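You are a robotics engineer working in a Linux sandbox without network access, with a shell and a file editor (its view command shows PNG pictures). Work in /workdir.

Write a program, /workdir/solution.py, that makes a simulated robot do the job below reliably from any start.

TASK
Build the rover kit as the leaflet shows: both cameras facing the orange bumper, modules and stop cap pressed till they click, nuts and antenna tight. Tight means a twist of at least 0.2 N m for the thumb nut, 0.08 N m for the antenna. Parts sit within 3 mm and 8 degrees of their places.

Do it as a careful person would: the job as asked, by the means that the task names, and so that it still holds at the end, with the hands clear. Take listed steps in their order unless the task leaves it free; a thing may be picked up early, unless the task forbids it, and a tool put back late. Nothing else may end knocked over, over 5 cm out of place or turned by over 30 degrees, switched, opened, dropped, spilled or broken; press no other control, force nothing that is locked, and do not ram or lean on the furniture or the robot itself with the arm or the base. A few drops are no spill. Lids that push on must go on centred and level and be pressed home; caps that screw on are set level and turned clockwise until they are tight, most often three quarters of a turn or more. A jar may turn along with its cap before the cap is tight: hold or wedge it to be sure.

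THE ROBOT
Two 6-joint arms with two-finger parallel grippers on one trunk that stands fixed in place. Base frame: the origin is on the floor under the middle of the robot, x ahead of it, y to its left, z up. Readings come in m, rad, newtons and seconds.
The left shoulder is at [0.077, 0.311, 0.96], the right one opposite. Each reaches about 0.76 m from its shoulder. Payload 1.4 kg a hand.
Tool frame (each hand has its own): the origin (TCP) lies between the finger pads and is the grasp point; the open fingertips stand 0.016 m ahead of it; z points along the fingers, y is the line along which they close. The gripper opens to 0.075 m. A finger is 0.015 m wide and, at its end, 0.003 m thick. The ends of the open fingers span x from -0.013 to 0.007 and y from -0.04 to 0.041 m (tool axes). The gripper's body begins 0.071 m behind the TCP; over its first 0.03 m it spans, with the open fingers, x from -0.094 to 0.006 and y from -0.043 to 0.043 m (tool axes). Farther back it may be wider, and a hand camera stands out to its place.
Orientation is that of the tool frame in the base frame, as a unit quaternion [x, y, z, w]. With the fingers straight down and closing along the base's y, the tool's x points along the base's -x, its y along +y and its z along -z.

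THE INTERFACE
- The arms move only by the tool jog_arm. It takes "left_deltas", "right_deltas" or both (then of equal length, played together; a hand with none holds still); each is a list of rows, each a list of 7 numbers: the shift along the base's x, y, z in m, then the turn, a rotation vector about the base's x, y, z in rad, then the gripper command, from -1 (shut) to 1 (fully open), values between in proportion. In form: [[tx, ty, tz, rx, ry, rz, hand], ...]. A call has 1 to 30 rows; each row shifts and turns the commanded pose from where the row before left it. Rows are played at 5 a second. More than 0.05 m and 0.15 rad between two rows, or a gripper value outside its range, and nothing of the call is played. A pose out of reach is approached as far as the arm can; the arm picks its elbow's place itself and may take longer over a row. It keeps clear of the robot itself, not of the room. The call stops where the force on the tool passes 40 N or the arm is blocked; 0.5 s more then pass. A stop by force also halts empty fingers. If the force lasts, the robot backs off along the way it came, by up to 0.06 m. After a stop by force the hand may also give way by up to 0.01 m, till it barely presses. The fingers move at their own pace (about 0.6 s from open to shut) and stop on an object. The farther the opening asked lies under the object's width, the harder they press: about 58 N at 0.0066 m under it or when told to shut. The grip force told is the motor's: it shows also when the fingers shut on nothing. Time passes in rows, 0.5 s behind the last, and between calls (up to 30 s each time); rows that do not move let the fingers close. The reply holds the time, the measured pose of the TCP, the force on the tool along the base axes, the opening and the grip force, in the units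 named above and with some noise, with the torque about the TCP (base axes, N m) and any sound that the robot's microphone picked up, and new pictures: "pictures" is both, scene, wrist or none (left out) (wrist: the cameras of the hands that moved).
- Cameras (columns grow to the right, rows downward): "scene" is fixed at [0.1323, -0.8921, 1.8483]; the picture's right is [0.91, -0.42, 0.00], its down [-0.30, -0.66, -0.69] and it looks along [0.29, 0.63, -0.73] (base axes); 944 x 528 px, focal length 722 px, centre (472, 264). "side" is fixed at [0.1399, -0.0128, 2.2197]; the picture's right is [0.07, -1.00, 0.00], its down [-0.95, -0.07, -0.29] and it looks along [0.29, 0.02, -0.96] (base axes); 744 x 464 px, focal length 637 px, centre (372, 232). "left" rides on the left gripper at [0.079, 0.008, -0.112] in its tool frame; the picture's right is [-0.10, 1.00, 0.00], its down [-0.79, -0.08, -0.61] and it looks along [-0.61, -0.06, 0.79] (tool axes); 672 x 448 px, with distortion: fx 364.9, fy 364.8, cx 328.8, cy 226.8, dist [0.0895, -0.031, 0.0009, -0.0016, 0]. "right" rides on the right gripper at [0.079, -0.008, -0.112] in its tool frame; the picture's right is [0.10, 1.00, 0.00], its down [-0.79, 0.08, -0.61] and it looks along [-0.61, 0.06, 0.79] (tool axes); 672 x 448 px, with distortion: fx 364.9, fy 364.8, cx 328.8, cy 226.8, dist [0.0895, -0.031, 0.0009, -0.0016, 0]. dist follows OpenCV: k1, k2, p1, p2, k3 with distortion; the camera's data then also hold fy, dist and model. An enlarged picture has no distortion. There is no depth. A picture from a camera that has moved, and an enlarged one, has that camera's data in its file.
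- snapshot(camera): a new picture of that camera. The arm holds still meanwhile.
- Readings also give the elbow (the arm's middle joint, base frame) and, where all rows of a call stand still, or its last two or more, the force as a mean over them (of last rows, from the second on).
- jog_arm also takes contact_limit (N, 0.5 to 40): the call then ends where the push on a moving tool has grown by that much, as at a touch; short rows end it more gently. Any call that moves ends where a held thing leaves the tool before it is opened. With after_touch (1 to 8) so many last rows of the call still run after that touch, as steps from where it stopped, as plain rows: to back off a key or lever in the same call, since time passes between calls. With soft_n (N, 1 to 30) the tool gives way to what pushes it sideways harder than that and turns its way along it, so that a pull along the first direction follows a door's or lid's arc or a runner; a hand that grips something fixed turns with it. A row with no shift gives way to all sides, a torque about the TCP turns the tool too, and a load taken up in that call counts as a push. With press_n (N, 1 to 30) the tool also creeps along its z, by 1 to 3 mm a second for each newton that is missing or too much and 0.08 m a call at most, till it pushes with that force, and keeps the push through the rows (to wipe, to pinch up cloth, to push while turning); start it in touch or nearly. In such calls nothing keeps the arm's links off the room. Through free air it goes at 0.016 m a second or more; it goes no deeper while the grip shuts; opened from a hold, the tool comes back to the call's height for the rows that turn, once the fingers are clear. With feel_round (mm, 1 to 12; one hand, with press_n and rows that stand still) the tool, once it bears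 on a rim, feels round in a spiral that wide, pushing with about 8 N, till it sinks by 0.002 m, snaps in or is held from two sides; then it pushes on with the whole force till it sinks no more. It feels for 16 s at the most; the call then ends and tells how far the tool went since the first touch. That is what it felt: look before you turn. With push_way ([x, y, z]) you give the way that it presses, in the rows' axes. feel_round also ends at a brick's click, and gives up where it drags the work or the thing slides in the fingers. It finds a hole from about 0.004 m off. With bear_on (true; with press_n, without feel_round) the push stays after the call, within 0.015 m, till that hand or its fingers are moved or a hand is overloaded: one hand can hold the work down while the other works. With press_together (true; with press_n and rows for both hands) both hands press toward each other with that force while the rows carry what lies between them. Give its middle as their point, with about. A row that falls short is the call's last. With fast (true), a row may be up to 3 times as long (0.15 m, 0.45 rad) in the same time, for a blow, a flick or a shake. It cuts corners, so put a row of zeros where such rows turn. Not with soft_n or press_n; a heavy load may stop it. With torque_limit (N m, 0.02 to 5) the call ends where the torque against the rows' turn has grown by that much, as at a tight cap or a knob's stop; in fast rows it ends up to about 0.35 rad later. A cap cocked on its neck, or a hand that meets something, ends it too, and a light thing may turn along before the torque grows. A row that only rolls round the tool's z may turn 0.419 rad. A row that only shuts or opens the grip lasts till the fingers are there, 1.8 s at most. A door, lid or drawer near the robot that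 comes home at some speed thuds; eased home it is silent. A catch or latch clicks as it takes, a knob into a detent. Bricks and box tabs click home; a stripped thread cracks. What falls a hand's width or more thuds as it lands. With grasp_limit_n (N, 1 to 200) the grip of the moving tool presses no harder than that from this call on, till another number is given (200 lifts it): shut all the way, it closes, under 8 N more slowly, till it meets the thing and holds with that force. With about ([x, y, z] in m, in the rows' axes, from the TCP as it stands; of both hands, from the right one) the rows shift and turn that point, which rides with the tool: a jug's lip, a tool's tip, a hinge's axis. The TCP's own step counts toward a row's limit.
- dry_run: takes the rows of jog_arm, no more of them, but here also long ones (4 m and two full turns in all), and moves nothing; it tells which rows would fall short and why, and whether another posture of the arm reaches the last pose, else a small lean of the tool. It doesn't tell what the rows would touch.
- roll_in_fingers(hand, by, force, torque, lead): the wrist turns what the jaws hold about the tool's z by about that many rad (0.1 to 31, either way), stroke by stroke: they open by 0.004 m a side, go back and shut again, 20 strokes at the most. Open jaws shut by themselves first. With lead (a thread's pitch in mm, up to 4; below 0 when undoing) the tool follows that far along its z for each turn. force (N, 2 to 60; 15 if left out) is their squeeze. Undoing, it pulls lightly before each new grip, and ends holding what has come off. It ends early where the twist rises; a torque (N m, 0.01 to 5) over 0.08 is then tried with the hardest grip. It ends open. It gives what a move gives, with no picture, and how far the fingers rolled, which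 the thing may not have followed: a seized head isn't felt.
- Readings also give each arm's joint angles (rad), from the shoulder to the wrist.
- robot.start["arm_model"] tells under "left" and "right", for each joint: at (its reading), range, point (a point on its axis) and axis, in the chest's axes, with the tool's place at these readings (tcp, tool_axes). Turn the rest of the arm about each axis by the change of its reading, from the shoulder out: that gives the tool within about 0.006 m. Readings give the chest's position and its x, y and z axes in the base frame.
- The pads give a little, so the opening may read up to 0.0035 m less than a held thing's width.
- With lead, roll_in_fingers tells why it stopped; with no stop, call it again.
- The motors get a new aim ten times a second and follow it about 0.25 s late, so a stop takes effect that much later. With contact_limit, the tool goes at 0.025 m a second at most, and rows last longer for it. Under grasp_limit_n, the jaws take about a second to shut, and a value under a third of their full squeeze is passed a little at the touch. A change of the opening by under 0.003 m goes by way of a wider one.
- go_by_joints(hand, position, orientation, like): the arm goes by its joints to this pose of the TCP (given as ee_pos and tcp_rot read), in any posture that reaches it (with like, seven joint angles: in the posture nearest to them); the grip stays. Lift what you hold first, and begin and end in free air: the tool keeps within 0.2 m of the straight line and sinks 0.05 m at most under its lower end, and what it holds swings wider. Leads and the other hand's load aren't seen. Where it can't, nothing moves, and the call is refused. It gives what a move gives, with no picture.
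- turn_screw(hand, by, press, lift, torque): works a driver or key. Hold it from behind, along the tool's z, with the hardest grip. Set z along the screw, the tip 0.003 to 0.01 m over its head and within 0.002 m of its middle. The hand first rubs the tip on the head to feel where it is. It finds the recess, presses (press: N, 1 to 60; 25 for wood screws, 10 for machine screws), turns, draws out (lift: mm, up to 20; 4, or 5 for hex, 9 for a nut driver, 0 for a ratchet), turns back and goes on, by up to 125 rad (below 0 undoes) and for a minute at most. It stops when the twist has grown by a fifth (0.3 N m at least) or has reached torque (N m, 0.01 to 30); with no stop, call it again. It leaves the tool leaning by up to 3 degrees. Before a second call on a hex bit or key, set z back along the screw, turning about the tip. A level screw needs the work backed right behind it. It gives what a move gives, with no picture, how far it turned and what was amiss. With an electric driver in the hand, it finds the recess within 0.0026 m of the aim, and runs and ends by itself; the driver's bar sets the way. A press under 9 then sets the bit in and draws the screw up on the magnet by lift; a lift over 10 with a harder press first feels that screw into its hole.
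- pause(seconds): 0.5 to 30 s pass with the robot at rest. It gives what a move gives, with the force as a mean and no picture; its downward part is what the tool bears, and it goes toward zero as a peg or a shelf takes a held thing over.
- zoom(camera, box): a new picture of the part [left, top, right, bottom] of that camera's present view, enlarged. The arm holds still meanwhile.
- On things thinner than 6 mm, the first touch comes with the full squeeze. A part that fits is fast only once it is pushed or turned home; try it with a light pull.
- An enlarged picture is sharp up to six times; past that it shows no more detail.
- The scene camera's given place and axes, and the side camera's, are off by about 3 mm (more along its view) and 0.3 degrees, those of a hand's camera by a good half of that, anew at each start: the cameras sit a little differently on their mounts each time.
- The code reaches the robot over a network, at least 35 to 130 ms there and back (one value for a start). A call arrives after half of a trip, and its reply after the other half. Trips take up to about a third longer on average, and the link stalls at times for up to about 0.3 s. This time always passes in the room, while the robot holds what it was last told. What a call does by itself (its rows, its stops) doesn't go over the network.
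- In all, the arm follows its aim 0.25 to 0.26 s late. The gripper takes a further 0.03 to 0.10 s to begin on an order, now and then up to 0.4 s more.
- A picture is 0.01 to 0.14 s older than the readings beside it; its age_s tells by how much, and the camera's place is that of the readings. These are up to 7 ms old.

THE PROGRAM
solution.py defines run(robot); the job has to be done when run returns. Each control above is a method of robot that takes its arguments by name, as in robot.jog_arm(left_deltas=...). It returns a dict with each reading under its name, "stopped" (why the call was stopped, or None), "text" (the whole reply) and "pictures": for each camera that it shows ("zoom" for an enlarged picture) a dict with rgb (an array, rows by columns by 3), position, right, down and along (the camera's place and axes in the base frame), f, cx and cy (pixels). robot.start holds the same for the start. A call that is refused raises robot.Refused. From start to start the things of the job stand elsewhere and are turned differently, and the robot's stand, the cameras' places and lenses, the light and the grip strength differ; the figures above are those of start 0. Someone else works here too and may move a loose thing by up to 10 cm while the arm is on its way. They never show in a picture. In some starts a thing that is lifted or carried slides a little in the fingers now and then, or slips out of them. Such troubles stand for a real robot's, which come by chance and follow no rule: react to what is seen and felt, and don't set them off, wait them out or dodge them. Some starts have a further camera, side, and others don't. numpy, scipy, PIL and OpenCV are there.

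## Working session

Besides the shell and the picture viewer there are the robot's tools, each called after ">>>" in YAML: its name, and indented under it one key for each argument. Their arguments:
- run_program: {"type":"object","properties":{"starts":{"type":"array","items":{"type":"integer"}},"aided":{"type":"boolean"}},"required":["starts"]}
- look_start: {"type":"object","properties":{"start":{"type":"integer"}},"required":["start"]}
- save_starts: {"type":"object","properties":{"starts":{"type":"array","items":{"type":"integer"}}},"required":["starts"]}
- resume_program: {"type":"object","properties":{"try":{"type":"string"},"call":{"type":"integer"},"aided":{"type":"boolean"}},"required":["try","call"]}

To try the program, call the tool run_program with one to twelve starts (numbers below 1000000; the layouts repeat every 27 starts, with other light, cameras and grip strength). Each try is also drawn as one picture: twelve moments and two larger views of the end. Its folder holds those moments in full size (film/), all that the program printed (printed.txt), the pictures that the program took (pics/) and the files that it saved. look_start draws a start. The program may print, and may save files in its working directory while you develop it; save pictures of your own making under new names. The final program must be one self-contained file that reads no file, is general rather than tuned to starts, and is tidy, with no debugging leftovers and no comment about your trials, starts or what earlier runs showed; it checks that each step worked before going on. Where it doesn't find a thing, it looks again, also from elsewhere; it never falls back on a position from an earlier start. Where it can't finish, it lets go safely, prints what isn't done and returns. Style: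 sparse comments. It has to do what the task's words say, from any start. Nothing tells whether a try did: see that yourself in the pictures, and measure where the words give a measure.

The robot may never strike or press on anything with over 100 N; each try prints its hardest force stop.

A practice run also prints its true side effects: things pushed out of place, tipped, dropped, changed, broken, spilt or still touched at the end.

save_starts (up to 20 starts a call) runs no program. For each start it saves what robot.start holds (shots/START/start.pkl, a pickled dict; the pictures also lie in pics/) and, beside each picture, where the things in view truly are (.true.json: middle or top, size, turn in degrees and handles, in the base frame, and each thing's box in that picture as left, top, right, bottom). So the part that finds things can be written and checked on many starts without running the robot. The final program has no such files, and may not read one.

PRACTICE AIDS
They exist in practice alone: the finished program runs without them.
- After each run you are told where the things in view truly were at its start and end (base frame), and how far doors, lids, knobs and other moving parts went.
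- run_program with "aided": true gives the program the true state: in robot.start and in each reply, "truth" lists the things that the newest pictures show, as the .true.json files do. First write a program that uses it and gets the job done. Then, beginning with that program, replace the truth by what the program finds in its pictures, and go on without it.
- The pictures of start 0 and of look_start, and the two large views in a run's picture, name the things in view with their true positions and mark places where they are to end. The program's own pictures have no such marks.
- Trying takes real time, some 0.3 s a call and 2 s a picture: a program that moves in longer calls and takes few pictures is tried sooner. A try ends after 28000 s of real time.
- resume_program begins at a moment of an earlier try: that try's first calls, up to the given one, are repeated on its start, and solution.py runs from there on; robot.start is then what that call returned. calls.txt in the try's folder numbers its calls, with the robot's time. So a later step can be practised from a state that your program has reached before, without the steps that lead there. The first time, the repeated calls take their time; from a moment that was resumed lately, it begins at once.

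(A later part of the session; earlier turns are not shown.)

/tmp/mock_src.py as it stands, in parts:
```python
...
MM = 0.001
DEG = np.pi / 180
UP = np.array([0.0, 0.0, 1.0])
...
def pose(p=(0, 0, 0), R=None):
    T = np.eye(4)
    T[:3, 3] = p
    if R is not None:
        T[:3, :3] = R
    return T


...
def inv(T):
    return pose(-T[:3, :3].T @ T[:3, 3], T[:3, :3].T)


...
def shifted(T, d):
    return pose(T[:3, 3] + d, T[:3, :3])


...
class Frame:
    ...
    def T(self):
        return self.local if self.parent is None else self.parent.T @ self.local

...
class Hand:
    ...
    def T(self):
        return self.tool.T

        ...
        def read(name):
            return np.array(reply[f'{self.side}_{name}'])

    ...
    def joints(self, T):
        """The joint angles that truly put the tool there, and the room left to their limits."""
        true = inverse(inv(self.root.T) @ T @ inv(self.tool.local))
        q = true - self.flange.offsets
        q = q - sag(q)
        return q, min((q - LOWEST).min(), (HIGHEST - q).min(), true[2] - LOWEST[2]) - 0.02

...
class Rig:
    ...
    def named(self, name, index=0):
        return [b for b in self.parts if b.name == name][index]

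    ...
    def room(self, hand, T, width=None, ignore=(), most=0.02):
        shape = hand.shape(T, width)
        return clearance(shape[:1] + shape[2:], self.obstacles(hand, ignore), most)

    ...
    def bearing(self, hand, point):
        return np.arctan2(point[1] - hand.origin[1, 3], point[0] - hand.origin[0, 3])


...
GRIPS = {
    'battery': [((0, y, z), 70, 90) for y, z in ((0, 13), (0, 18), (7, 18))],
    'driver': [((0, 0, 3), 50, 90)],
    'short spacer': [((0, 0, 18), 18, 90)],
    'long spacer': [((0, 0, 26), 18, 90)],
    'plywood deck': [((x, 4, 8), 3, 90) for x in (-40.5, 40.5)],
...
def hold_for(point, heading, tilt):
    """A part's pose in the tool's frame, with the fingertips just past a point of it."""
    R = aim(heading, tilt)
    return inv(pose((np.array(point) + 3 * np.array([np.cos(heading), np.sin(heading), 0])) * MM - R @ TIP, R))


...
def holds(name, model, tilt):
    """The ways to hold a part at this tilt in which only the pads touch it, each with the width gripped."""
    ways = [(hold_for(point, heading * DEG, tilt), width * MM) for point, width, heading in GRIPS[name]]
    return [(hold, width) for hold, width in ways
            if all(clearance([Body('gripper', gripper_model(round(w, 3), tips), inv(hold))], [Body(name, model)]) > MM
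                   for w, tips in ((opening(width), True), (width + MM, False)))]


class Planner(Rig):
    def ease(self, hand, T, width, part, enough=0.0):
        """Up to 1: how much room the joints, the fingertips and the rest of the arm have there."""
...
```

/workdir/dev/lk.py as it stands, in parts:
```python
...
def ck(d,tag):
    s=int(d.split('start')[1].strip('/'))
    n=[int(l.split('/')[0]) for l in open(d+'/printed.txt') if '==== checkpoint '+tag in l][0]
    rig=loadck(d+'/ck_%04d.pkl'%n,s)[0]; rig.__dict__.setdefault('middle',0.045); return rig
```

```bash
cd /workdir; cat dev/lk.py; sed -n 1,40p dev/t47.py; grep -h -A12 "checkpoint 19 lidar" runs/024_start3[79]/printed.txt | cut -c1-200; cat src/d_arm.py
```

```text
exec(open('/workdir/dev/t21.py').read().split("if __name__")[0])
from PIL import Image
def picfile(d,n):
    calls=[int(l.split()[0]) for l in open(d+'/calls.txt') if l.split()[-1]=='zoom']
    files=sorted(glob.glob(d+'/pics/*_zoom.png'),key=lambda f:int(os.path.basename(f).split('_')[0]))
    return files[calls.index(n)]
def loadpic(d,n):
    f=picfile(d,n); p=json.load(open(f[:-3]+'json')); p['rgb']=np.array(Image.open(f).convert('RGB')); return p
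def ck(d,tag):
    s=int(d.split('start')[1].strip('/'))
    n=[int(l.split('/')[0]) for l in open(d+'/printed.txt') if '==== checkpoint '+tag in l][0]
    rig=loadck(d+'/ck_%04d.pkl'%n,s)[0]; rig.__dict__.setdefault('middle',0.045); return rig
exec(open('/workdir/dev/lk.py').read())
np.set_printoptions(precision=2,suppress=True,linewidth=200)
def V(rig,d,n,cam,upd=True):
    p=loadpic(d,n); c=rig.cameras[cam]
    for h in rig.hands:
        if h.side==cam and upd: h.moved(inverse(inv(h.origin)@camera_pose(p)@inv(h.mount)))
    v=View(p,c.frame,c.gain if c.gain is not None else 1.0); v.number=n; return v
def aside(rig):
    for h in rig.hands: h.moved(h.joints(pose(h.origin[:3, 3] + (0.13, 0.2 * h.sign, 0.02), aim(h.sign, 5 * DEG)))[0])
DBG['reply']={}
if __name__=='__main__':
  for d in sorted(glob.glob('/workdir/runs/02[45]_*')):
    txt=open(d+'/printed.txt').read()
    if 'checkpoint 1 ' not in txt: continue
    rig=ck(d,'1'); out=[d[14:]]
    cal={s:int(re.search('calibrate %s v([0-9]+)'%s,txt).group(1)) for s in('left','right')}
    for cam,n in (('scene',4),*cal.items()):
        old=rig.cameras[cam].gain; v=V(rig,d,n,cam); new=View(loadpic(d,n),rig.cameras[cam].frame).balance()
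        out.append('%s'%(new/old if old is not None and new is not None else (old,new),)); rig.cameras[cam].gain=new
    v=V(rig,d,cal['right'],'right'); p=rig.named('stereo camera'); sc=[b for b in rig.scene() if b is not p]
    out.append('face %.2f %.2f'%tuple(paint(v,Body('',p.model,p.T@flat(0,0,0,a)),sc) for a in(0,np.pi)))
    aside(rig); tiles=[V(rig,d,n,'scene') for n in(4,5,6)]
    out.append(' '.join('%s %.2f'%(b.name[:3],paint(tiles[0 if b.T[1,3]<-0.16 else 1 if b.T[1,3]>0.2 else 2],b,rig.scene())) for b in [rig.named(n) for n in LOOKS]))
    print(*out,flush=True)
984/2257 ==== checkpoint 19 lidar
984/2257 PLAN lidar 0.42 right tilt 62 head -4 3.7s
984/2257 > RELAY
987/2274   track v[987] x1 all 0.69 lidar 0.69/153 | moved -0.8 -0.5 0.0 0.0 0.0 -0.0
988/2275     r move n 2 err -2.9 -0.8 -3.8 0.7 1.3 -0.0 w 64.8 e -55
989/2276     r move n 1 err -0.9 -0.8 0.9 0.5 0.9 -0.1 w 64.8 e -56
990/2277     r move n 1 err -0.8 -0.0 1.3 0.5 0.9 -0.0 w 64.8 e -56
991/2278     r move n 3 err -2.6 -0.2 -5.0 0.1 1.2 0.2 w 64.8 e -56
992/2279     r move n 1 err -1.3 -0.3 -0.8 0.1 1.1 0.2 w 64.8 e -57
993/2279     r move n 1 err 0.6 -0.3 3.3 0.1 0.7 0.2 w 64.8 e -57
994/2281     r grip w 49.5 54.0
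995/2282     r move n 4 err -1.8 0.1 -6.0 0.1 1.2 0.0 w 49.5 e -58
999/2292   track v[998, 999] x1 all 0.75 lidar 0.74/281 | moved 0.8 -0.2 -0.6 0.0 0.1 -0.2 | off -1.4 -1.8 29.1 -0.9 0.7 0.1
--
870/2049 ==== checkpoint 19 lidar
870/2049 PLAN lidar 0.43 right tilt 62 head -5 2.4s
870/2049 > RELAY
873/2061   track v[873] x3 all 0.68 lidar 0.68/131 | moved -1.5 -1.2 -0.0 -0.0 -0.0 0.0
874/2063     r move n 3 err -1.0 1.5 1.4 -0.1 -0.1 -0.1 w 64.7 e -43
875/2064     r move n 1 err 0.2 -0.2 1.5 -0.1 -0.0 0.2 w 64.7 e -45
876/2065     r move n 3 err 1.9 0.0 3.9 -0.1 -0.6 -0.0 w 64.7 e -46
877/2066     r move n 1 err -1.6 0.4 -2.4 0.2 0.6 0.1 w 64.7 e -45
878/2066     r move n 1 err -0.2 -1.0 -0.8 -0.1 -0.1 -0.2 w 64.7 e -45
879/2068     r grip w 49.4 53.6
880/2069     r move n 4 err -0.7 0.4 -3.3 0.0 0.2 0.1 w 49.4 e -44
884/2077   track v[883, 884] x1 all 0.72 lidar 0.69/280 | moved 2.4 1.0 -0.3 0.0 0.4 -0.1 | off 3.4 1.4 32.4 0.5 -0.5 0.4
885/2080     r move n 4 err 0.0 -0.8 0.2 0.1 0.2 0.1 w 49.4 e 6
# ---------------------------------------------------------------- the arms

# With all joints at zero the upper arm stands upright and the fingers point ahead.
JOINT_STEPS = np.array([[0, 0, 0], [0.02, 0, 0], [0, 0, 0.264], [0.245, 0, 0.06], [0.0739, 0, 0], [0, 0, 0]])
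JOINT_AXES = np.array([[0, 0, 1], [0, 1, 0], [0, 1, 0], [0, 1, 0], [0, 0, 1], [1, 0, 0]], float)
AHEAD = np.array([[0, 0, 1], [0, 1, 0], [-1, 0, 0]], float)
WRIST = np.array([-0.044, 0, -0.1664])
LOWEST = np.array([-1.6, -1.535, -1.25, -1.535, -1.535, -2.059])
HIGHEST = np.array([1.6, 2.059, 1.483, 1.535, 1.535, 2.059])
STIFFNESS = np.array([80, 80, 80, 10, 10, 10.0])
FRICTION = np.array([2.0, 7.2, 4.5, 4.4, 3.2, 3.0]) * 1e-3
FLEX = np.array([0, 1.0, 0.5, 4.5, 8.5, 0]) * 1e-3
OFFSETS = np.array([8, 8, 10, 32, 28, 65]) * 1e-3
USUAL = np.array([0, 0.75, -0.3, 1.12, 0, 0])
PLAY = 2.1e-3
OPEN = 0.075
MOST_OFF = spread(8, 12, 1.5, 1.5)
LIMBS = (Model().box(0, 0, 80, 90, -40, 305, FINGER, ''),
         Model().hull([(x, y, z + h) for x, z in ((-40, 20), (275, 60)) for y in (-35, 35) for h in (-35, 35)], FINGER),
         Model().box(38, 0, 135, 70, -30, 75, FINGER, ''))


def aim(heading, tilt, roll=0.0):
    """Tool orientation: fingers tilted from straight down toward a heading, then rolled."""
    return turn((0, 0, heading)) @ turn((0, np.pi / 2 - tilt, 0)) @ AHEAD @ turn((0, 0, roll))


def links(q):
    """The frame of each link at its joint, from the arm's root."""
    T, frames = np.eye(4), []
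    for step, axis, angle in zip(JOINT_STEPS, JOINT_AXES, q):
        T = T @ pose(step, turn(axis * angle))
        frames.append(T)
    return np.array(frames)


def forward(q):
    """The tool's pose, and each joint's point and axis."""
    frames = links(q)
    return frames[-1] @ pose(-AHEAD @ WRIST, AHEAD), frames[:, :3, 3], np.einsum('nij,nj->ni', frames[:, :3, :3], JOINT_AXES)


def jacobian(q):
    T, points, axes = forward(q)
    return np.vstack([np.cross(axes, T[:3, 3] - points).T, axes.T])


def inverse(T):
    """Joint angles with the elbow up; it is straight for a pose out of reach."""
    w = apply(T, WRIST)
    heading = np.arctan2(w[1], w[0])
    R = turn((0, 0, -heading)) @ T[:3, :3] @ AHEAD.T
    pitch, side = np.arctan2(-R[2, 0], R[0, 0]), np.arcsin(np.clip(R[1, 0], -1, 1))
    pitch += 2 * np.pi * (pitch < -np.pi / 2)
    r, z = np.hypot(w[0], w[1]) - 0.02 - 0.0739 * np.cos(pitch), w[2] + 0.0739 * np.sin(pitch)
    upper, fore = 0.264, np.hypot(0.245, 0.06)
    c = (r * r + z * z - upper ** 2 - fore ** 2) / (2 * upper * fore)
    bend = np.arccos(np.clip(c, -1, 1))
    shoulder = np.arctan2(r, z) - np.arctan2(fore * np.sin(bend), upper + fore * np.cos(bend))
    elbow = bend - np.arctan2(0.245, 0.06)
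    return np.array([heading, shoulder, elbow, pitch - shoulder - elbow, side, np.arctan2(-R[1, 2], R[1, 1])])


def sag(q):
    T, points, axes = forward(q)
    return FLEX * (np.cross(apply(T, (-0.035, 0, -0.1)) - points, -7.85 * UP) * axes).sum(1)


def gap(A, B):
    """The shift and the rotation vector, in base axes, that lead from one pose to another."""
    return np.r_[B[:3, 3] - A[:3, 3], rotvec(B[:3, :3] @ A[:3, :3].T)]


def displaced(T, d):
    return pose(T[:3, 3] + d[:3], turn(d[3:]) @ T[:3, :3])


def steps(A, B, step, angle=0.12):
    d = gap(A, B)
    n = int(max(1, np.ceil(np.linalg.norm(d[:3]) / step), np.ceil(np.linalg.norm(d[3:]) / angle)))
    return [between(A, B, (i + 1) / n) for i in range(n)]


class Flange(Frame):
    """The tool's place by the joints; its errors are the joints' offsets."""

    def __init__(self, root):
        super().__init__(parent=root)
        self.offsets = np.zeros(6)

    def bend(self, angles):
        self.angles = angles
        self.local = forward(angles + self.offsets)[0]
        self.gain = adjoint(pose(R=self.local[:3, :3].T)) @ jacobian(angles + self.offsets)

    def nudge(self, d):
        self.offsets = self.offsets + d
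        self.bend(self.angles)


class Hand:
    def __init__(self, side, start, belief):
        self.side, self.belief, self.sign = side, belief, 1 if side == 'left' else -1
        self.origin = pose(np.array(start['chest position']) + (0.06, 0.3 * self.sign, 0))
        self.root = Frame(self.origin.copy())
        self.flange = Flange(self.root)
        self.tool = Body('gripper', None, parent=self.flange)
        self.q, self.play, self.held, self.span = None, 0.0, None, 0.0
        self.note(start)
        self.mount = inv(self.origin @ forward(self.q)[0]) @ camera_pose(start['pictures'][side])
        self.camera = Frame(self.mount.copy(), self.tool)
        self.grip = OPEN
        self.stopped()
        self.mistrust(1)
        belief.loosen(self.camera, spread(1.5, 1.5, 0.18, 0.18))
        belief.loosen(self.tool, spread(0.4, 0.4, 0.12, 0.12))

    @property
    def T(self):
        return self.tool.T

    def mistrust(self, scale):
        """Allows for offsets in the joints. They turn the tool, but hardly shift it in the usual posture."""
        A = np.diag(OFFSETS * (1, 1, 1, scale, scale, scale ** 0.5))
        self.belief.widen([self.root, self.flange], np.vstack([-jacobian(USUAL)[:3] @ A, np.zeros((3, 6)), A]))
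        self.belief.loosen(self.root, spread(2.5 * scale, 2 * scale, 0.5, 0.2), axes=self.origin @ pose(forward(USUAL)[0][:3, 3]))

    def note(self, reply):
        """Takes in the readings; the pose refines the coarser joint angles."""
        def read(name):
            return np.array(reply[f'{self.side}_{name}'])

        q = read('joint angles')[[0, 1, 3, 4, 5, 6]] - (0, 0, np.pi / 2, 0, np.pi / 2, 0)
        q *= (-self.sign, 1, 1, 1, self.sign, -self.sign)
        weight = np.array([5, 5, 5, 0.4, 0.4, 0.4])
        J = weight[:, None] * jacobian(q)
        d = gap(self.origin @ forward(q)[0], pose(read('ee_pos'), Rotation.from_quat(read('tcp_rot')).as_matrix()))
        self.moved(q + np.linalg.solve(J.T @ J + np.eye(6), J.T @ (weight * d)))
        self.width = float(read('grip_width'))
        self.tool.model = gripper_model(round(self.width, 3))

    def moved(self, q):
        if self.q is not None:
            self.play = np.clip(self.play - (q - self.q)[0], -PLAY, PLAY)
            way = np.abs(q - self.q).max()
            if way > 0.003:
                keep = np.exp(-way / 0.6)
                self.tool.local = twist(keep * untwist(self.tool.local))
                self.belief.loosen(self.tool, np.sqrt(1 - keep ** 2) * spread(0.5, 0.5, 0.12, 0.12), keep)
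                self.belief.loosen(self.tool, np.r_[np.zeros(5), 0.3 * PLAY], axes=self.origin)
        self.q = q
        self.flange.bend(q + sag(q) + (self.play, 0, 0, 0, 0, 0))

    def joints(self, T):
        """The joint angles that truly put the tool there, and the room left to their limits."""
        true = inverse(inv(self.root.T) @ T @ inv(self.tool.local))
        q = true - self.flange.offsets
        q = q - sag(q)
        return q, min((q - LOWEST).min(), (HIGHEST - q).min(), true[2] - LOWEST[2]) - 0.02

    def shape(self, T=None, width=None):
        """The arm and what it holds as solids: as it stands, or with the tool at T."""
        q = self.q if T is None else self.joints(T)[0]
        T = self.T if T is None else T
        bodies = [Body('gripper', gripper_model(round(self.width if width is None else width, 3)), T)]
        bodies += [Body('limb', m, self.origin @ frame) for m, frame in zip(LIMBS, links(q)[1:])]
        return bodies + ([Body(self.held.name, self.held.model, T @ self.held.local)] if self.held else [])

    def orders(self, path, push=None, paced=True):
        """Poses to command along a path, ahead of it by friction, by play and by what loads (force, torque) bend."""
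        last, play, orders = self.q + (self.play, 0, 0, 0, 0, 0), self.play, []
        for T, load in zip(path, np.broadcast_to(0.0 if push is None else push, (len(path), 6))):
            q = self.joints(T)[0]
            if self.held:
                weight = 9.81 * MASS[self.held.name] * UP
                load = load + np.r_[weight, np.cross(apply(T @ self.held.local, self.held.model.middle) - T[:3, 3], weight)]
            self.lead = np.clip(self.lead + (q - last) / 0.001, -1, 1)
            play = np.clip(play - (q - last)[0] * PLAY / 0.001, -PLAY, PLAY)
            self.aimed = q - (play, 0, 0, 0, 0, 0)
            ahead = self.aimed + self.lead * FRICTION + jacobian(q).T @ load / STIFFNESS
            # An outstretched arm sways if its elbow has to hurry.
            n = 1 + int(paced * abs(q - last)[2] / np.interp(min(q[2], last[2]), (-0.85, -0.2), (0.055, 0.25)))
            orders += [displaced(forward(ahead + (last - q) * i / n)[0], -self.offset) for i in range(n)][::-1]
            last = q
        return orders

    def rows(self, orders):
        """Rows for a list of poses to command; a number among them sets the grip."""
        rows = []
        for order in orders:
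            if np.isscalar(order):
                self.grip, order = order, self.order
            d = gap(self.order, order)
            n = int(max(1, np.ceil(np.linalg.norm(d[:3]) / 0.0495), np.ceil(np.linalg.norm(d[3:]) / 0.148)))
            rows += [[*map(float, d / n), float(np.clip(2 * self.grip / OPEN - 1, -1, 1))]] * n
            self.order = order
        return rows

    def learn(self):
        """After a move through free air: how far the tool comes to rest off its orders."""
        miss = gap(forward(self.aimed)[0], forward(self.q)[0])
        self.offset = np.clip(self.offset + np.interp(self.q[2], (-1.05, -0.75), (0.15, 0.45)) * miss, -MOST_OFF, MOST_OFF)

    def stopped(self):
        self.order, self.offset, self.lead = forward(self.q)[0], np.zeros(6), np.zeros(6)
```

```bash
cd /workdir; cat src/e_rig.py; cat src/b_models.py
```

```text
# ---------------------------------------------------------------- looking and moving

class Failed(Exception):
    pass


class NoWay(Failed):
    """The arm has no clear way to its goal."""


class Lost(Failed):
    """A part is not where it was thought to be."""

    def __init__(self, part, how='is not where it was'):
        super().__init__(f'the {part.name} {how}')


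TABLE = Body('bench', Model().box(700, 0, 630, 2400, 680, 740, None, ''))
UNKNOWN = Body('unknown', Model().box(620, 0, 440, 1100, 740, 905, None, ''))


@lru_cache(None)
def surroundings(right, left):
    """Where other things lie: behind the kit, and beyond these bounds (mm) on its two sides."""
    model = Model().box(620, right - 300, 470, 600, 740, 785, None, '').box(620, left + 240, 470, 480, 740, 800, None, '')
    return Body('surroundings', model.box(960, 0, 260, 2400, 740, 1050, None, ''))


class Rig:
    def __init__(self, robot):
        self.robot, self.belief, self.parts = robot, Belief(), []
        start = robot.start
        self.hands = [Hand(side, start, self.belief) for side in ('left', 'right')]
        self.left, self.right = self.hands
        self.cameras = {h.side: Camera(h.side, start['pictures'][h.side], h.camera) for h in self.hands}
        for name in ('scene', 'side'):
            if name in start['pictures']:
                frame = Frame(camera_pose(start['pictures'][name]))
                self.belief.loosen(frame, spread(3, 5, 0.3, 0.3))
                self.cameras[name] = Camera(name, start['pictures'][name], frame)
        self.clicked, self.resting, self.stop = False, True, None
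        self.middle = 0.0

    def other(self, hand):
        return self.right if hand is self.left else self.left

    def named(self, name, index=0):
        return [b for b in self.parts if b.name == name][index]

    def holder(self, part):
        return next((h for h in self.hands if h.held is part), None)

    def scene(self):
        return [b for b in self.parts if b is not UNKNOWN] + [b for h in self.hands for b in [h.tool] + h.shape()[1:4]]

    def beyond(self):
        ys = np.round([self.middle / MM] + [b.local[1, 3] / MM for b in self.parts if b.parent is None], -1)
        return surroundings(min(ys[0] - 490, ys.min() - 50), max(ys[0] + 510, ys.max() + 90))

    def obstacles(self, hand, ignore=()):
        return [b for b in self.parts + [TABLE, self.beyond()] if b is not hand.held and b not in ignore]

    def picture(self, name, point, size):
        camera = self.cameras[name]
        if not self.resting:
            self.call('pause', seconds=0.5)
        pic = self.listen(self.robot.zoom(camera=name, box=camera.box(point, size)))['pictures']['zoom']
        for hand in self.hands:
            if hand.side == name:
                hand.moved(inverse(inv(hand.origin) @ camera_pose(pic) @ inv(hand.mount)))
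        if camera.gain is None:
            camera.gain = View(pic, camera.frame).balance()
        return View(pic, camera.frame, 1.0 if camera.gain is None else camera.gain)

    def listen(self, reply):
        for line in reply['text'].splitlines():
            for sound in re.findall('snap|click|pop', line) if line.startswith('heard') else []:
                self.clicked = sound != 'pop'
        return reply

    def call(self, name, **arguments):
        reply = self.listen(getattr(self.robot, name)(**arguments))
        self.resting = name == 'pause'
        for hand in self.hands:
            hand.note(reply)
        return reply

    def play(self, orders, **options):
        """Sends orders ({hand: list}); gives False if the robot stopped on the way."""
        rows = {hand: hand.rows(o) for hand, o in orders.items()}
        n = max(map(len, rows.values()))
        for r in rows.values():
            r += [[0.0] * 6 + r[-1][6:]] * (n - len(r))
        for i in range(0, n, 30):
            self.stop = self.call('jog_arm', **{f'{h.side}_deltas': r[i:i + 30] for h, r in rows.items()}, **options)['stopped']
            if self.stop:
                for hand in rows:
                    hand.stopped()
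                if any(hand.held for hand in rows):
                    self.call('pause', seconds=0.6)
                break
        for hand in self.hands:
            if hand.held and hand.grip == 0 and hand.width < min(0.4 * hand.span, 0.004):
                part, hand.held = hand.held, None
                self.belief.attach(part, None)
                raise Lost(part, 'slipped out')
        return not self.stop

    def follow(self, hand, path, push=None, **options):
        done = self.play({hand: hand.orders(path, push)}, **options)
        if done and push is None:
            hand.learn()
        return done

    def move(self, hand, goal, step=0.02):
        return self.follow(hand, steps(hand.T, goal, step))

    def settle(self, hand, goal, within=0.6 * MM, tries=4):
        for _ in range(tries):
            d = gap(hand.T, goal)
            if np.linalg.norm(d[:3] * (1, 1, 0.5)) < within and np.linalg.norm(d[3:]) < 12 * within:
                break
            self.move(hand, goal)

    def grip(self, hand, width, force=200):
        hand.grip = width
        return self.play({hand: [hand.order]}, grasp_limit_n=force)

    def room(self, hand, T, width=None, ignore=(), most=0.02):
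        shape = hand.shape(T, width)
        return clearance(shape[:1] + shape[2:], self.obstacles(hand, ignore), most)

    def apart(self, hand, T):
        return clearance(hand.shape(T), self.other(hand).shape(), 0.05)

    def route(self, hand, goal, width, margin):
        """Waypoints from where the hand stands to a pose, clear of everything; None if there is no way."""
        start, others = hand.T, self.other(hand).shape()
        ends = [(T[:3, 3], self.room(hand, T, w), self.apart(hand, T)) for T, w in ((start, hand.width), (goal, width))]
        least = min(0.03, hand.joints(start)[1] - 0.005)

        def free(T):
            far = [np.linalg.norm(T[:3, 3] - end[0]) for end in ends]
            room, apart = (min(k * margin, *(end[k] + 0.2 * max(0, d - 0.02) for end, d in zip(ends, far))) - MM for k in (1, 2))
            wide = max(width, hand.width) if min(far) > 0.05 else hand.width if far[0] < far[1] else width
            return (hand.joints(T)[1] > least and self.room(hand, T, wide, most=room) >= room
                    and clearance(hand.shape(T), others, apart) >= apart)

        def clear(A, B):
            path = steps(A, B, 0.012, 0.08)
            return all(free(T) for k in (0, 4, 2, 6, 1, 5, 3, 7) for T in path[::-1][k::8])

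        nodes = []
        for T in (start, goal):
            offsets = [(-back, 0, up) for up in (0, 0.025, 0.05, 0.09, 0.14, 0.2) for back in (0, 0.04, 0.09, 0.16) if up or back]
            offsets += [(ahead, side, up) for up in (0.01, 0.1) for ahead, side in ((0, -0.03), (0, 0.03), (0.03, 0))]
            nodes += [shifted(T, turn(heading_of(T) * UP) @ d) for d in offsets]
        for heading in np.radians([-30, -5, 20]) * hand.sign:
            for far, high in ((0.33, 0.0), (0.45, 0.05), (0.5, 0.12)):
                nodes.append(pose(apply(hand.origin, (far * np.cos(heading), far * np.sin(heading), high)), aim(heading, 2 * far - 0.1)))
        nodes = [start, goal] + [T for T in nodes if hand.joints(T)[1] > 0.1]
        places, ways = np.array([T[:3, 3] for T in nodes]), np.array([T[:3, :3].ravel() for T in nodes])
        turns = cdist(ways, ways)
        cost = np.where(turns < 2.6, cdist(places, places) + 0.05 * turns + 0.03, np.inf)
        good = {0, 1}
        for _ in range(900):
            before = dijkstra(cost, indices=1, return_predecessors=True)[1]
            if before[0] < 0:
                return None
            chain = [0]
            while chain[-1] != 1:
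                chain.append(before[chain[-1]])
            for item in chain + list(zip(chain, chain[1:])):
                if item not in good:
                    if not (clear(nodes[item[0]], nodes[item[1]]) if isinstance(item, tuple) else free(nodes[item])):
                        cost[item] = cost.T[item] = np.inf
                        break
                    good.add(item)
            else:
                return [nodes[i] for i in chain]

    def travel(self, hand, goal, width=None, again=True):
        width = hand.width if width is None else width
        for margin in (0.018, 0.010, 0.005) if self.apart(hand, goal) > 0.012 else ():
            route = self.route(hand, goal, width, margin)
            if route:
                break
        else:
            raise NoWay('no clear way for the arm')
        path = []
        for A, B in zip(route, route[1:]):
            n = len(steps(A, B, 1.8 * margin, 0.1)) + 1
            s = (np.arange(n) + 1) / n
            path += [between(A, B, k) for k in 0.55 * s + 0.45 * (1 - np.cos(np.pi * s)) / 2]
        orders = hand.orders(path)
        if abs(width - hand.width) > 0.002:
            old, half, new = ([(0.012 - self.room(hand, T, w, most=0.012)) ** 2 for T in path] for w in np.linspace(hand.width, width, 3))
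            k = min(range(1, len(path) + 1), key=lambda k: sum(old[:k]) + sum(half[max(0, k - 2):k]) + sum(new[max(0, k - 2):]))
            orders.insert(k, width)
        if self.play({hand: orders}):
            return hand.learn()
        if not again or 'left the tool' not in self.stop:
            raise Failed('the arm was stopped')
        self.travel(hand, goal, width, False)

    def viewpoint(self, hand, point, distance, heading, elevation):
        """The tool pose at which the hand's camera sees a point, just clear of the fingertips."""
        R = aim(heading, np.pi / 2 - elevation - 24 * DEG)
        sight = turn((0, 0, heading)) @ (np.cos(elevation), 0, -np.sin(elevation))
        return pose(point - distance * sight - R @ hand.mount[:3, 3], R)

    def bearing(self, hand, point):
        return np.arctan2(point[1] - hand.origin[1, 3], point[0] - hand.origin[0, 3])


BLACK, SLATE, WOOD, GREEN = (44, 46, 42), (81, 86, 81), (166, 140, 87), (140, 155, 125)
BRASS, ORANGE, BLUE, RED = (135, 105, 28), (175, 95, 30), (38, 68, 125), (155, 47, 38)
YELLOW, LEAF, WHITE, FINGER = (185, 160, 33), (52, 110, 63), (185, 190, 172), (52, 53, 47)
SILVER = (150, 154, 139)

POSTS = ((-74, -22), (74, -22), (0, 78))
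POST_TOP = 160
MASS = {'driver': 0.035, 'battery': 0.105, 'short spacer': 0.012, 'plywood deck': 0.135, 'stereo camera': 0.075, 'computer': 0.08,
        'long spacer': 0.02, 'top deck': 0.17, 'nut': 0.03, 'stop cap': 0.01, 'lidar': 0.08, 'antenna': 0.015, 'mast': 0.03}


def base_model():
    m = Model().drum(0, 0, 97.5, 16.4, 48.3, BLACK).tray(0, -35, 77, 45.4, 2.9, 48.3, 58.5, BLACK)
    m.box(0, 30, 31.3, 7.4, 48.3, 56.2, BLACK)
    rim = [(100.5 * np.cos(a), 100.5 * np.sin(a)) for a in np.linspace(-152, -28, 13) * DEG]
    m.prism(rim, 20.1, 40.5, ORANGE, '')
    for z in (20.1, 40.5):
        m.arc(0, 0, z, 100.5, -152, -28)
    for x, y in rim[::12]:
        m.line((x, y, 20.1), (x, y, 40.5))
    for x, y in POSTS:
        m.drum(x, y, 3.93, 48.3, 144, None, 's').drum(x, y, 3.8, 144, 157.5, None, 's')
        m.drum(x, y, 3.8, 157.5, POST_TOP, None, 'h', 2.5)
    return m


def deck_model(colour):
    m = Model().prism([(99.9 * np.cos(a), 99.9 * np.sin(a)) for a in (np.arange(8) + 0.5) * np.pi / 4], 0.1, 4.7, colour, 'lh')
    for x, y in POSTS:
        m.arc(x, y, 4.7, 4.6)
    return m


def kit_models():
    ply = deck_model(WOOD).tray(0, 20, 84, 58, 2.9, 4.7, 16.7, BLACK).box(0, -63.8, 23.4, 7.6, 4.7, 11.6, BLACK)
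    top = deck_model(SLATE).drum(0, -40, 13.8, 4.7, 15.7, BLACK).drum(0, 26, 6.9, 4.7, 12, BLACK)
    top.tray(-46, 40, 21.5, 21.5, 2.9, 4.7, 22.4, BLACK)
    top.drum(46, 40, 4.8, 4.7, 8.4, BRASS).drum(46, 40, 2.35, 8.4, 16, BRASS, 'hs')
    short, long = Model().drum(0, 0, 8.85, 0, 36, BLUE), Model().drum(0, 0, 8.85, 0, 50, None)
    short.arc(0, 0, 36, 4.3)
    long.arc(0, 0, 50, 4.3)
    nut = Model().drum(0, 0, 7.75, 0, 5.6, BRASS, 'ls').drum(0, 0, 12.6, 5.6, 16, BRASS)
    nut.arc(0, 0, 16, 3.9)
    stereo = Model().box(0, 0, 87.4, 23.4, 0.3, 25.7, SILVER).box(0, -12, 82, 0.6, 3.8, 22.2, BLACK, '')
    stereo.loop([(x, -12.3, z) for x, z in oblong(0, 13, 82, 18.4)])
    for x, r in ((-29.2, 6), (0, 3.3), (29.2, 6)):
        stereo.lens(x, -12.7, 13, r)
    mast = Model().box(0, 0, 13.4, 13.4, 0, 83, None, 'ls').box(0, 0, 39.4, 21.5, 83, 100.5, WHITE)
    mast.lens(0, -11.5, 91.5, 6.5)
    antenna = Model().drum(0, 0, 8.2, 0, 10.6, BRASS).drum(0, 0, 8.2, 10.6, 34, BLACK, 's')
    antenna.drum(0, 0, 8.2, 34, 39.5, BLACK, 's', 4.9).drum(0, 0, 4.9, 39.5, 87.5, BLACK, 'hs', 3.7)
    lidar = Model().drum(0, 0, 26.7, 0, 20, BLACK).drum(0, 0, 23.8, 20, 29.7, BLACK, 's').drum(0, 0, 25.2, 29.7, 36.1, BLUE)
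    return {
        'base': base_model(), 'plywood deck': ply, 'top deck': top, 'short spacer': short, 'long spacer': long,
        'nut': nut, 'stereo camera': stereo, 'mast': mast, 'antenna': antenna, 'lidar': lidar,
        'battery': Model().box(0, 0, 68, 36, 1, 25, YELLOW),
        'computer': Model().box(0, 0, 74.2, 48.2, 0.9, 25.1, LEAF),
        'driver': Model().box(0, 0, 49.4, 33.4, 0.3, 15.5, RED).box(0, 0, 26, 22, 15.5, 25, None, ''),
        'stop cap': Model().drum(0, 0, 10.6, 0, 11.8, YELLOW, 'ls').drum(0, 0, 14.6, 11.8, 20.5, RED, 'ls')
        .drum(0, 0, 14.6, 20.5, 22, RED, '', 10).drum(0, 0, 10, 22, 23, RED, '', 2),
        'rack': Model().box(0, 0, 374.3, 51.6, 0, 8, WOOD).tray(161.5, 0, 20.5, 20.5, 3, 8, 22.5, WOOD),
        'bars': Model().box(-45, 0, 9, 118, 0, 16, None, '').box(45, 0, 9, 118, 0, 16, None, ''),
    }


@lru_cache(None)
def gripper_model(opening, tips=True):
    m = Model()
    for s in (-1, 1):
        def at(x, y, z):
            return x, s * (opening / MM / 2 + y), z
        waist = [at(x, y, -12) for x in (7, -31) for y in (1, 7)]
        root = [at(x, y, -42) for x in (7, -60) for y in (2.3, 19.5)]
        if tips:
            m.hull([at(x, y, 16.5) for x in (7, -6) for y in (0, 3)] + waist, FINGER)
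        m.hull(waist + root, FINGER)
        m.hull(root + [at(x, y, z) for x in (7, -94) for y in (3, 27) for z in (-54, -72)], FINGER)
    m.box(-44, 0, 102, 87, -87, -64, FINGER, '').drum(-44, 0, 29, -215, -87, FINGER, '')
    camera = [(87 + 0.79 * a + 0.61 * b, y, -122.3 + 0.61 * a - 0.79 * b) for a, b in oblong(0, 0, 23, 23) for y in (-21, 21)]
    return m.box(30, 0, 100, 26, -130, -120, FINGER, '').hull(camera, FINGER)
```

```bash
cd /workdir; cat > dev/t50.py <<'E'
exec(open('/workdir/dev/t47.py').read().split("if __name__")[0])
for d in ('runs/025_start18','runs/025_start20','runs/024_start37','runs/024_start39'):
    rig=ck('/workdir/'+d,'2'); p=rig.named('lidar'); h=rig.right; print(d,p.T[:3,3],h.origin[:3,3])
    rig.parts=[b for b in rig.parts if b.name in('lidar','base','rack','bars')]
    for t in (52,58,62,66,70,74,78):
        out=[]
        for pt,w,hd in GRIPS['lidar']+[((0,0,28),50,90),((0,-3,24),50,90)]:
            hold=hold_for(pt,hd*DEG,t*DEG); ok=any(np.allclose(hold,x[0]) for x in holds('lidar',p.model,t*DEG))
            G=pose(p.T[:3,3])@inv(hold_for((0,0,pt[2]),rig.bearing(h,p.T[:3,3]),t*DEG)); G=shifted(G,np.array([pt[1]*MM,0,0]))
            out.append('z%d %s e%.0f/%.0f room %.1f ease %.2f'%(pt[2],ok*1,h.joints(G)[0][2]/DEG,h.joints(shifted(G,0.055*UP))[0][2]/DEG,1000*rig.room(h,G,0.065,[p]),rig.ease(h,G,0.065,p)))
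        print(t,' | '.join(out))
E
OMP_NUM_THREADS=1 python3 dev/t50.py; cat dev/t21.py | head -30
```

```text
runs/025_start18 [ 0.8  -0.36  0.74] [ 0.06 -0.3   0.96]
52 z5 1 e-76/-76 room 4.7 ease -0.49 | z11 1 e-76/-76 room 10.7 ease -0.49 | z24 1 e-76/-76 room 13.7 ease -0.49 | z28 0 e-76/-76 room 13.7 ease -0.49 | z24 0 e-76/-76 room 16.7 ease -0.49
58 z5 1 e-76/-76 room -2.1 ease -0.49 | z11 1 e-76/-76 room 3.9 ease -0.49 | z24 1 e-76/-76 room 15.5 ease -0.49 | z28 0 e-76/-76 room 15.5 ease -0.49 | z24 0 e-76/-76 room 16.9 ease -0.49
62 z5 1 e-76/-76 room -14.0 ease -0.49 | z11 1 e-76/-76 room -8.0 ease -0.49 | z24 1 e-76/-76 room 5.0 ease -0.49 | z28 0 e-76/-76 room 9.0 ease -0.49 | z24 0 e-76/-76 room 5.0 ease -0.49
66 z5 1 e-76/-76 room -25.7 ease -0.49 | z11 1 e-76/-76 room -19.7 ease -0.49 | z24 1 e-76/-76 room -6.7 ease -0.49 | z28 0 e-76/-76 room -2.7 ease -0.49 | z24 0 e-76/-76 room -6.7 ease -0.49
70 z5 1 e-76/-76 room -29.7 ease -0.49 | z11 1 e-76/-76 room -29.7 ease -0.49 | z24 1 e-76/-76 room -18.3 ease -0.49 | z28 0 e-76/-76 room -14.3 ease -0.49 | z24 0 e-76/-76 room -18.3 ease -0.49
74 z5 1 e-76/-76 room -29.6 ease -0.49 | z11 1 e-76/-76 room -29.5 ease -0.49 | z24 1 e-76/-76 room -29.7 ease -0.49 | z28 0 e-76/-76 room -25.7 ease -0.49 | z24 0 e-76/-68 room -29.7 ease -0.49
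78 z5 1 e-76/-63 room -29.4 ease -0.49 | z11 1 e-76/-62 room -29.9 ease -0.49 | z24 1 e-76/-60 room -29.1 ease -0.49 | z28 0 e-76/-59 room -29.7 ease -0.49 | z24 0 e-69/-56 room -29.1 ease -0.11
runs/025_start20 [ 0.8  -0.36  0.74] [ 0.06 -0.3   0.96]
52 z5 1 e-76/-76 room 4.7 ease -0.52 | z11 1 e-76/-76 room 10.7 ease -0.52 | z24 1 e-76/-76 room 13.5 ease -0.52 | z28 0 e-76/-76 room 13.5 ease -0.52 | z24 0 e-76/-76 room 16.5 ease -0.52
58 z5 1 e-76/-76 room -2.1 ease -0.52 | z11 1 e-76/-76 room 3.9 ease -0.52 | z24 1 e-76/-76 room 15.3 ease -0.52 | z28 0 e-76/-76 room 15.3 ease -0.52 | z24 0 e-76/-76 room 16.9 ease -0.52
62 z5 1 e-76/-76 room -14.0 ease -0.52 | z11 1 e-76/-76 room -8.0 ease -0.52 | z24 1 e-76/-76 room 5.0 ease -0.52 | z28 0 e-76/-76 room 9.0 ease -0.52 | z24 0 e-76/-76 room 5.0 ease -0.52
66 z5 1 e-76/-66 room -25.7 ease -0.52 | z11 1 e-76/-65 room -19.7 ease -0.52 | z24 1 e-73/-65 room -6.7 ease -0.32 | z28 0 e-71/-66 room -2.7 ease -0.21 | z24 0 e-64/-60 room -6.7 ease -0.75
70 z5 1 e-59/-52 room -29.7 ease -3.30 | z11 1 e-58/-52 room -29.7 ease -3.30 | z24 1 e-55/-51 room -18.3 ease -2.03 | z28 0 e-55/-51 room -14.3 ease -1.59 | z24 0 e-52/-48 room -18.3 ease -2.03
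74 z5 1 e-52/-45 room -29.6 ease -3.29 | z11 1 e-51/-44 room -29.5 ease -3.28 | z24 1 e-49/-44 room -29.7 ease -3.30 | z28 0 e-48/-44 room -25.7 ease -2.86 | z24 0 e-46/-41 room -29.7 ease -3.30
78 z5 1 e-48/-40 room -29.4 ease -3.26 | z11 1 e-47/-40 room -29.9 ease -3.33 | z24 1 e-44/-39 room -29.1 ease -3.23 | z28 0 e-44/-39 room -29.7 ease -3.30 | z24 0 e-42/-37 room -29.1 ease -3.23
runs/024_start37 [ 0.78 -0.35  0.74] [ 0.06 -0.3   0.96]
52 z5 1 e-77/-77 room 4.7 ease -0.54 | z11 1 e-77/-77 room 10.7 ease -0.54 | z24 1 e-77/-77 room 20.0 ease -0.54 | z28 0 e-77/-77 room 20.0 ease -0.54 | z24 0 e-77/-77 room 20.0 ease -0.54
58 z5 1 e-77/-77 room -2.1 ease -0.54 | z11 1 e-77/-77 room 3.9 ease -0.54 | z24 1 e-77/-77 room 16.9 ease -0.54 | z28 0 e-77/-77 room 20.0 ease -0.54 | z24 0 e-69/-71 room 16.9 ease -0.10
62 z5 1 e-57/-53 room -13.9 ease -1.55 | z11 1 e-56/-53 room -7.9 ease -0.88 | z24 1 e-55/-54 room 5.1 ease 0.56 | z28 0 e-54/-54 room 9.1 ease 0.70 | z24 0 e-51/-51 room 5.1 ease 0.56
66 z5 1 e-47/-44 room -25.7 ease -2.85 | z11 1 e-47/-43 room -19.7 ease -2.19 | z24 1 e-45/-43 room -6.7 ease -0.74 | z28 0 e-45/-43 room -2.7 ease -0.30 | z24 0 e-43/-41 room -6.7 ease -0.74
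70 z5 1 e-41/-37 room -29.7 ease -3.30 | z11 1 e-41/-37 room -29.7 ease -3.30 | z24 1 e-39/-36 room -18.3 ease -2.03 | z28 0 e-39/-36 room -14.3 ease -1.59 | z24 0 e-37/-35 room -18.3 ease -2.03
74 z5 1 e-37/-32 room -29.6 ease -3.29 | z11 1 e-37/-32 room -29.5 ease -3.28 | z24 1 e-35/-31 room -29.7 ease -3.30 | z28 0 e-35/-31 room -25.7 ease -2.85 | z24 0 e-33/-30 room -29.7 ease -3.30
78 z5 1 e-35/-29 room -29.4 ease -3.27 | z11 1 e-34/-28 room -30.0 ease -3.33 | z24 1 e-32/-28 room -29.1 ease -3.24 | z28 0 e-32/-28 room -29.7 ease -3.30 | z24 0 e-31/-26 room -29.1 ease -3.24
runs/024_start39 [ 0.79 -0.37  0.74] [ 0.06 -0.3   0.96]
52 z5 1 e-76/-76 room 4.7 ease -0.52 | z11 1 e-76/-76 room 10.7 ease -0.52 | z24 1 e-76/-76 room 20.0 ease -0.52 | z28 0 e-76/-76 room 20.0 ease -0.52 | z24 0 e-76/-76 room 20.0 ease -0.52
58 z5 1 e-65/-63 room -2.1 ease -0.24 | z11 1 e-64/-64 room 3.9 ease 0.16 | z24 1 e-63/-65 room 16.9 ease 0.22 | z28 0 e-63/-66 room 20.0 ease 0.24 | z24 0 e-58/-60 room 16.9 ease 0.49
62 z5 1 e-50/-48 room -14.0 ease -1.55 | z11 1 e-50/-48 room -8.0 ease -0.88 | z24 1 e-49/-48 room 5.0 ease 0.56 | z28 0 e-49/-49 room 9.0 ease 1.00 | z24 0 e-46/-46 room 5.0 ease 0.56
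66 z5 1 e-42/-39 room -25.7 ease -2.86 | z11 1 e-42/-39 room -19.7 ease -2.19 | z24 1 e-41/-39 room -6.7 ease -0.75 | z28 0 e-40/-39 room -2.7 ease -0.30 | z24 0 e-39/-37 room -6.7 ease -0.75
70 z5 1 e-37/-33 room -29.7 ease -3.30 | z11 1 e-36/-33 room -29.7 ease -3.30 | z24 1 e-35/-33 room -18.3 ease -2.03 | z28 0 e-35/-33 room -14.3 ease -1.59 | z24 0 e-33/-31 room -18.3 ease -2.03
74 z5 1 e-33/-29 room -29.6 ease -3.29 | z11 1 e-33/-28 room -29.5 ease -3.28 | z24 1 e-31/-28 room -29.7 ease -3.30 | z28 0 e-31/-28 room -25.7 ease -2.85 | z24 0 e-30/-26 room -29.7 ease -3.30
78 z5 1 e-31/-25 room -29.4 ease -3.27 | z11 1 e-30/-25 room -29.9 ease -3.33 | z24 1 e-29/-25 room -29.1 ease -3.24 | z28 0 e-28/-24 room -29.7 ease -3.30 | z24 0 e-27/-23 room -29.1 ease -3.24
exec(open('/workdir/dev/dv.py').read())
exec(open('/workdir/dev/tail.py').read())
import os
np.set_printoptions(precision=1,suppress=True,linewidth=200)
def loadck(fn,s):
    class R: start=pickle.load(open(f'/workdir/shots/{s}/start.pkl','rb'))
    return restore(Builder,R(),base64.b85encode(open(fn,'rb').read()).decode())[0],R.start
if __name__=='__main__':
  for d in sys.argv[1:]:
    s=int(d.split('start')[1].strip('/')); f=sorted(glob.glob(d+'/ck_*.pkl'))
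    if not f: continue
    rig,st=loadck(f[-1],s)
    for h in rig.hands:
        h.note(st); q=h.q; E=gap(h.origin@forward(q)[0],h.root.T@forward(q+sag(q)+h.flange.offsets)[0]); J=gap(forward(q)[0],forward(q+h.flange.offsets)[0])
        print(d[5:],h.side[0],'off',h.flange.offsets/DEG,'root',gap(h.origin,h.root.T)*np.r_[[1000]*3,[1/DEG]*3],'joints@start',J[:3]*1000,'total',E[:3]*1000)
```

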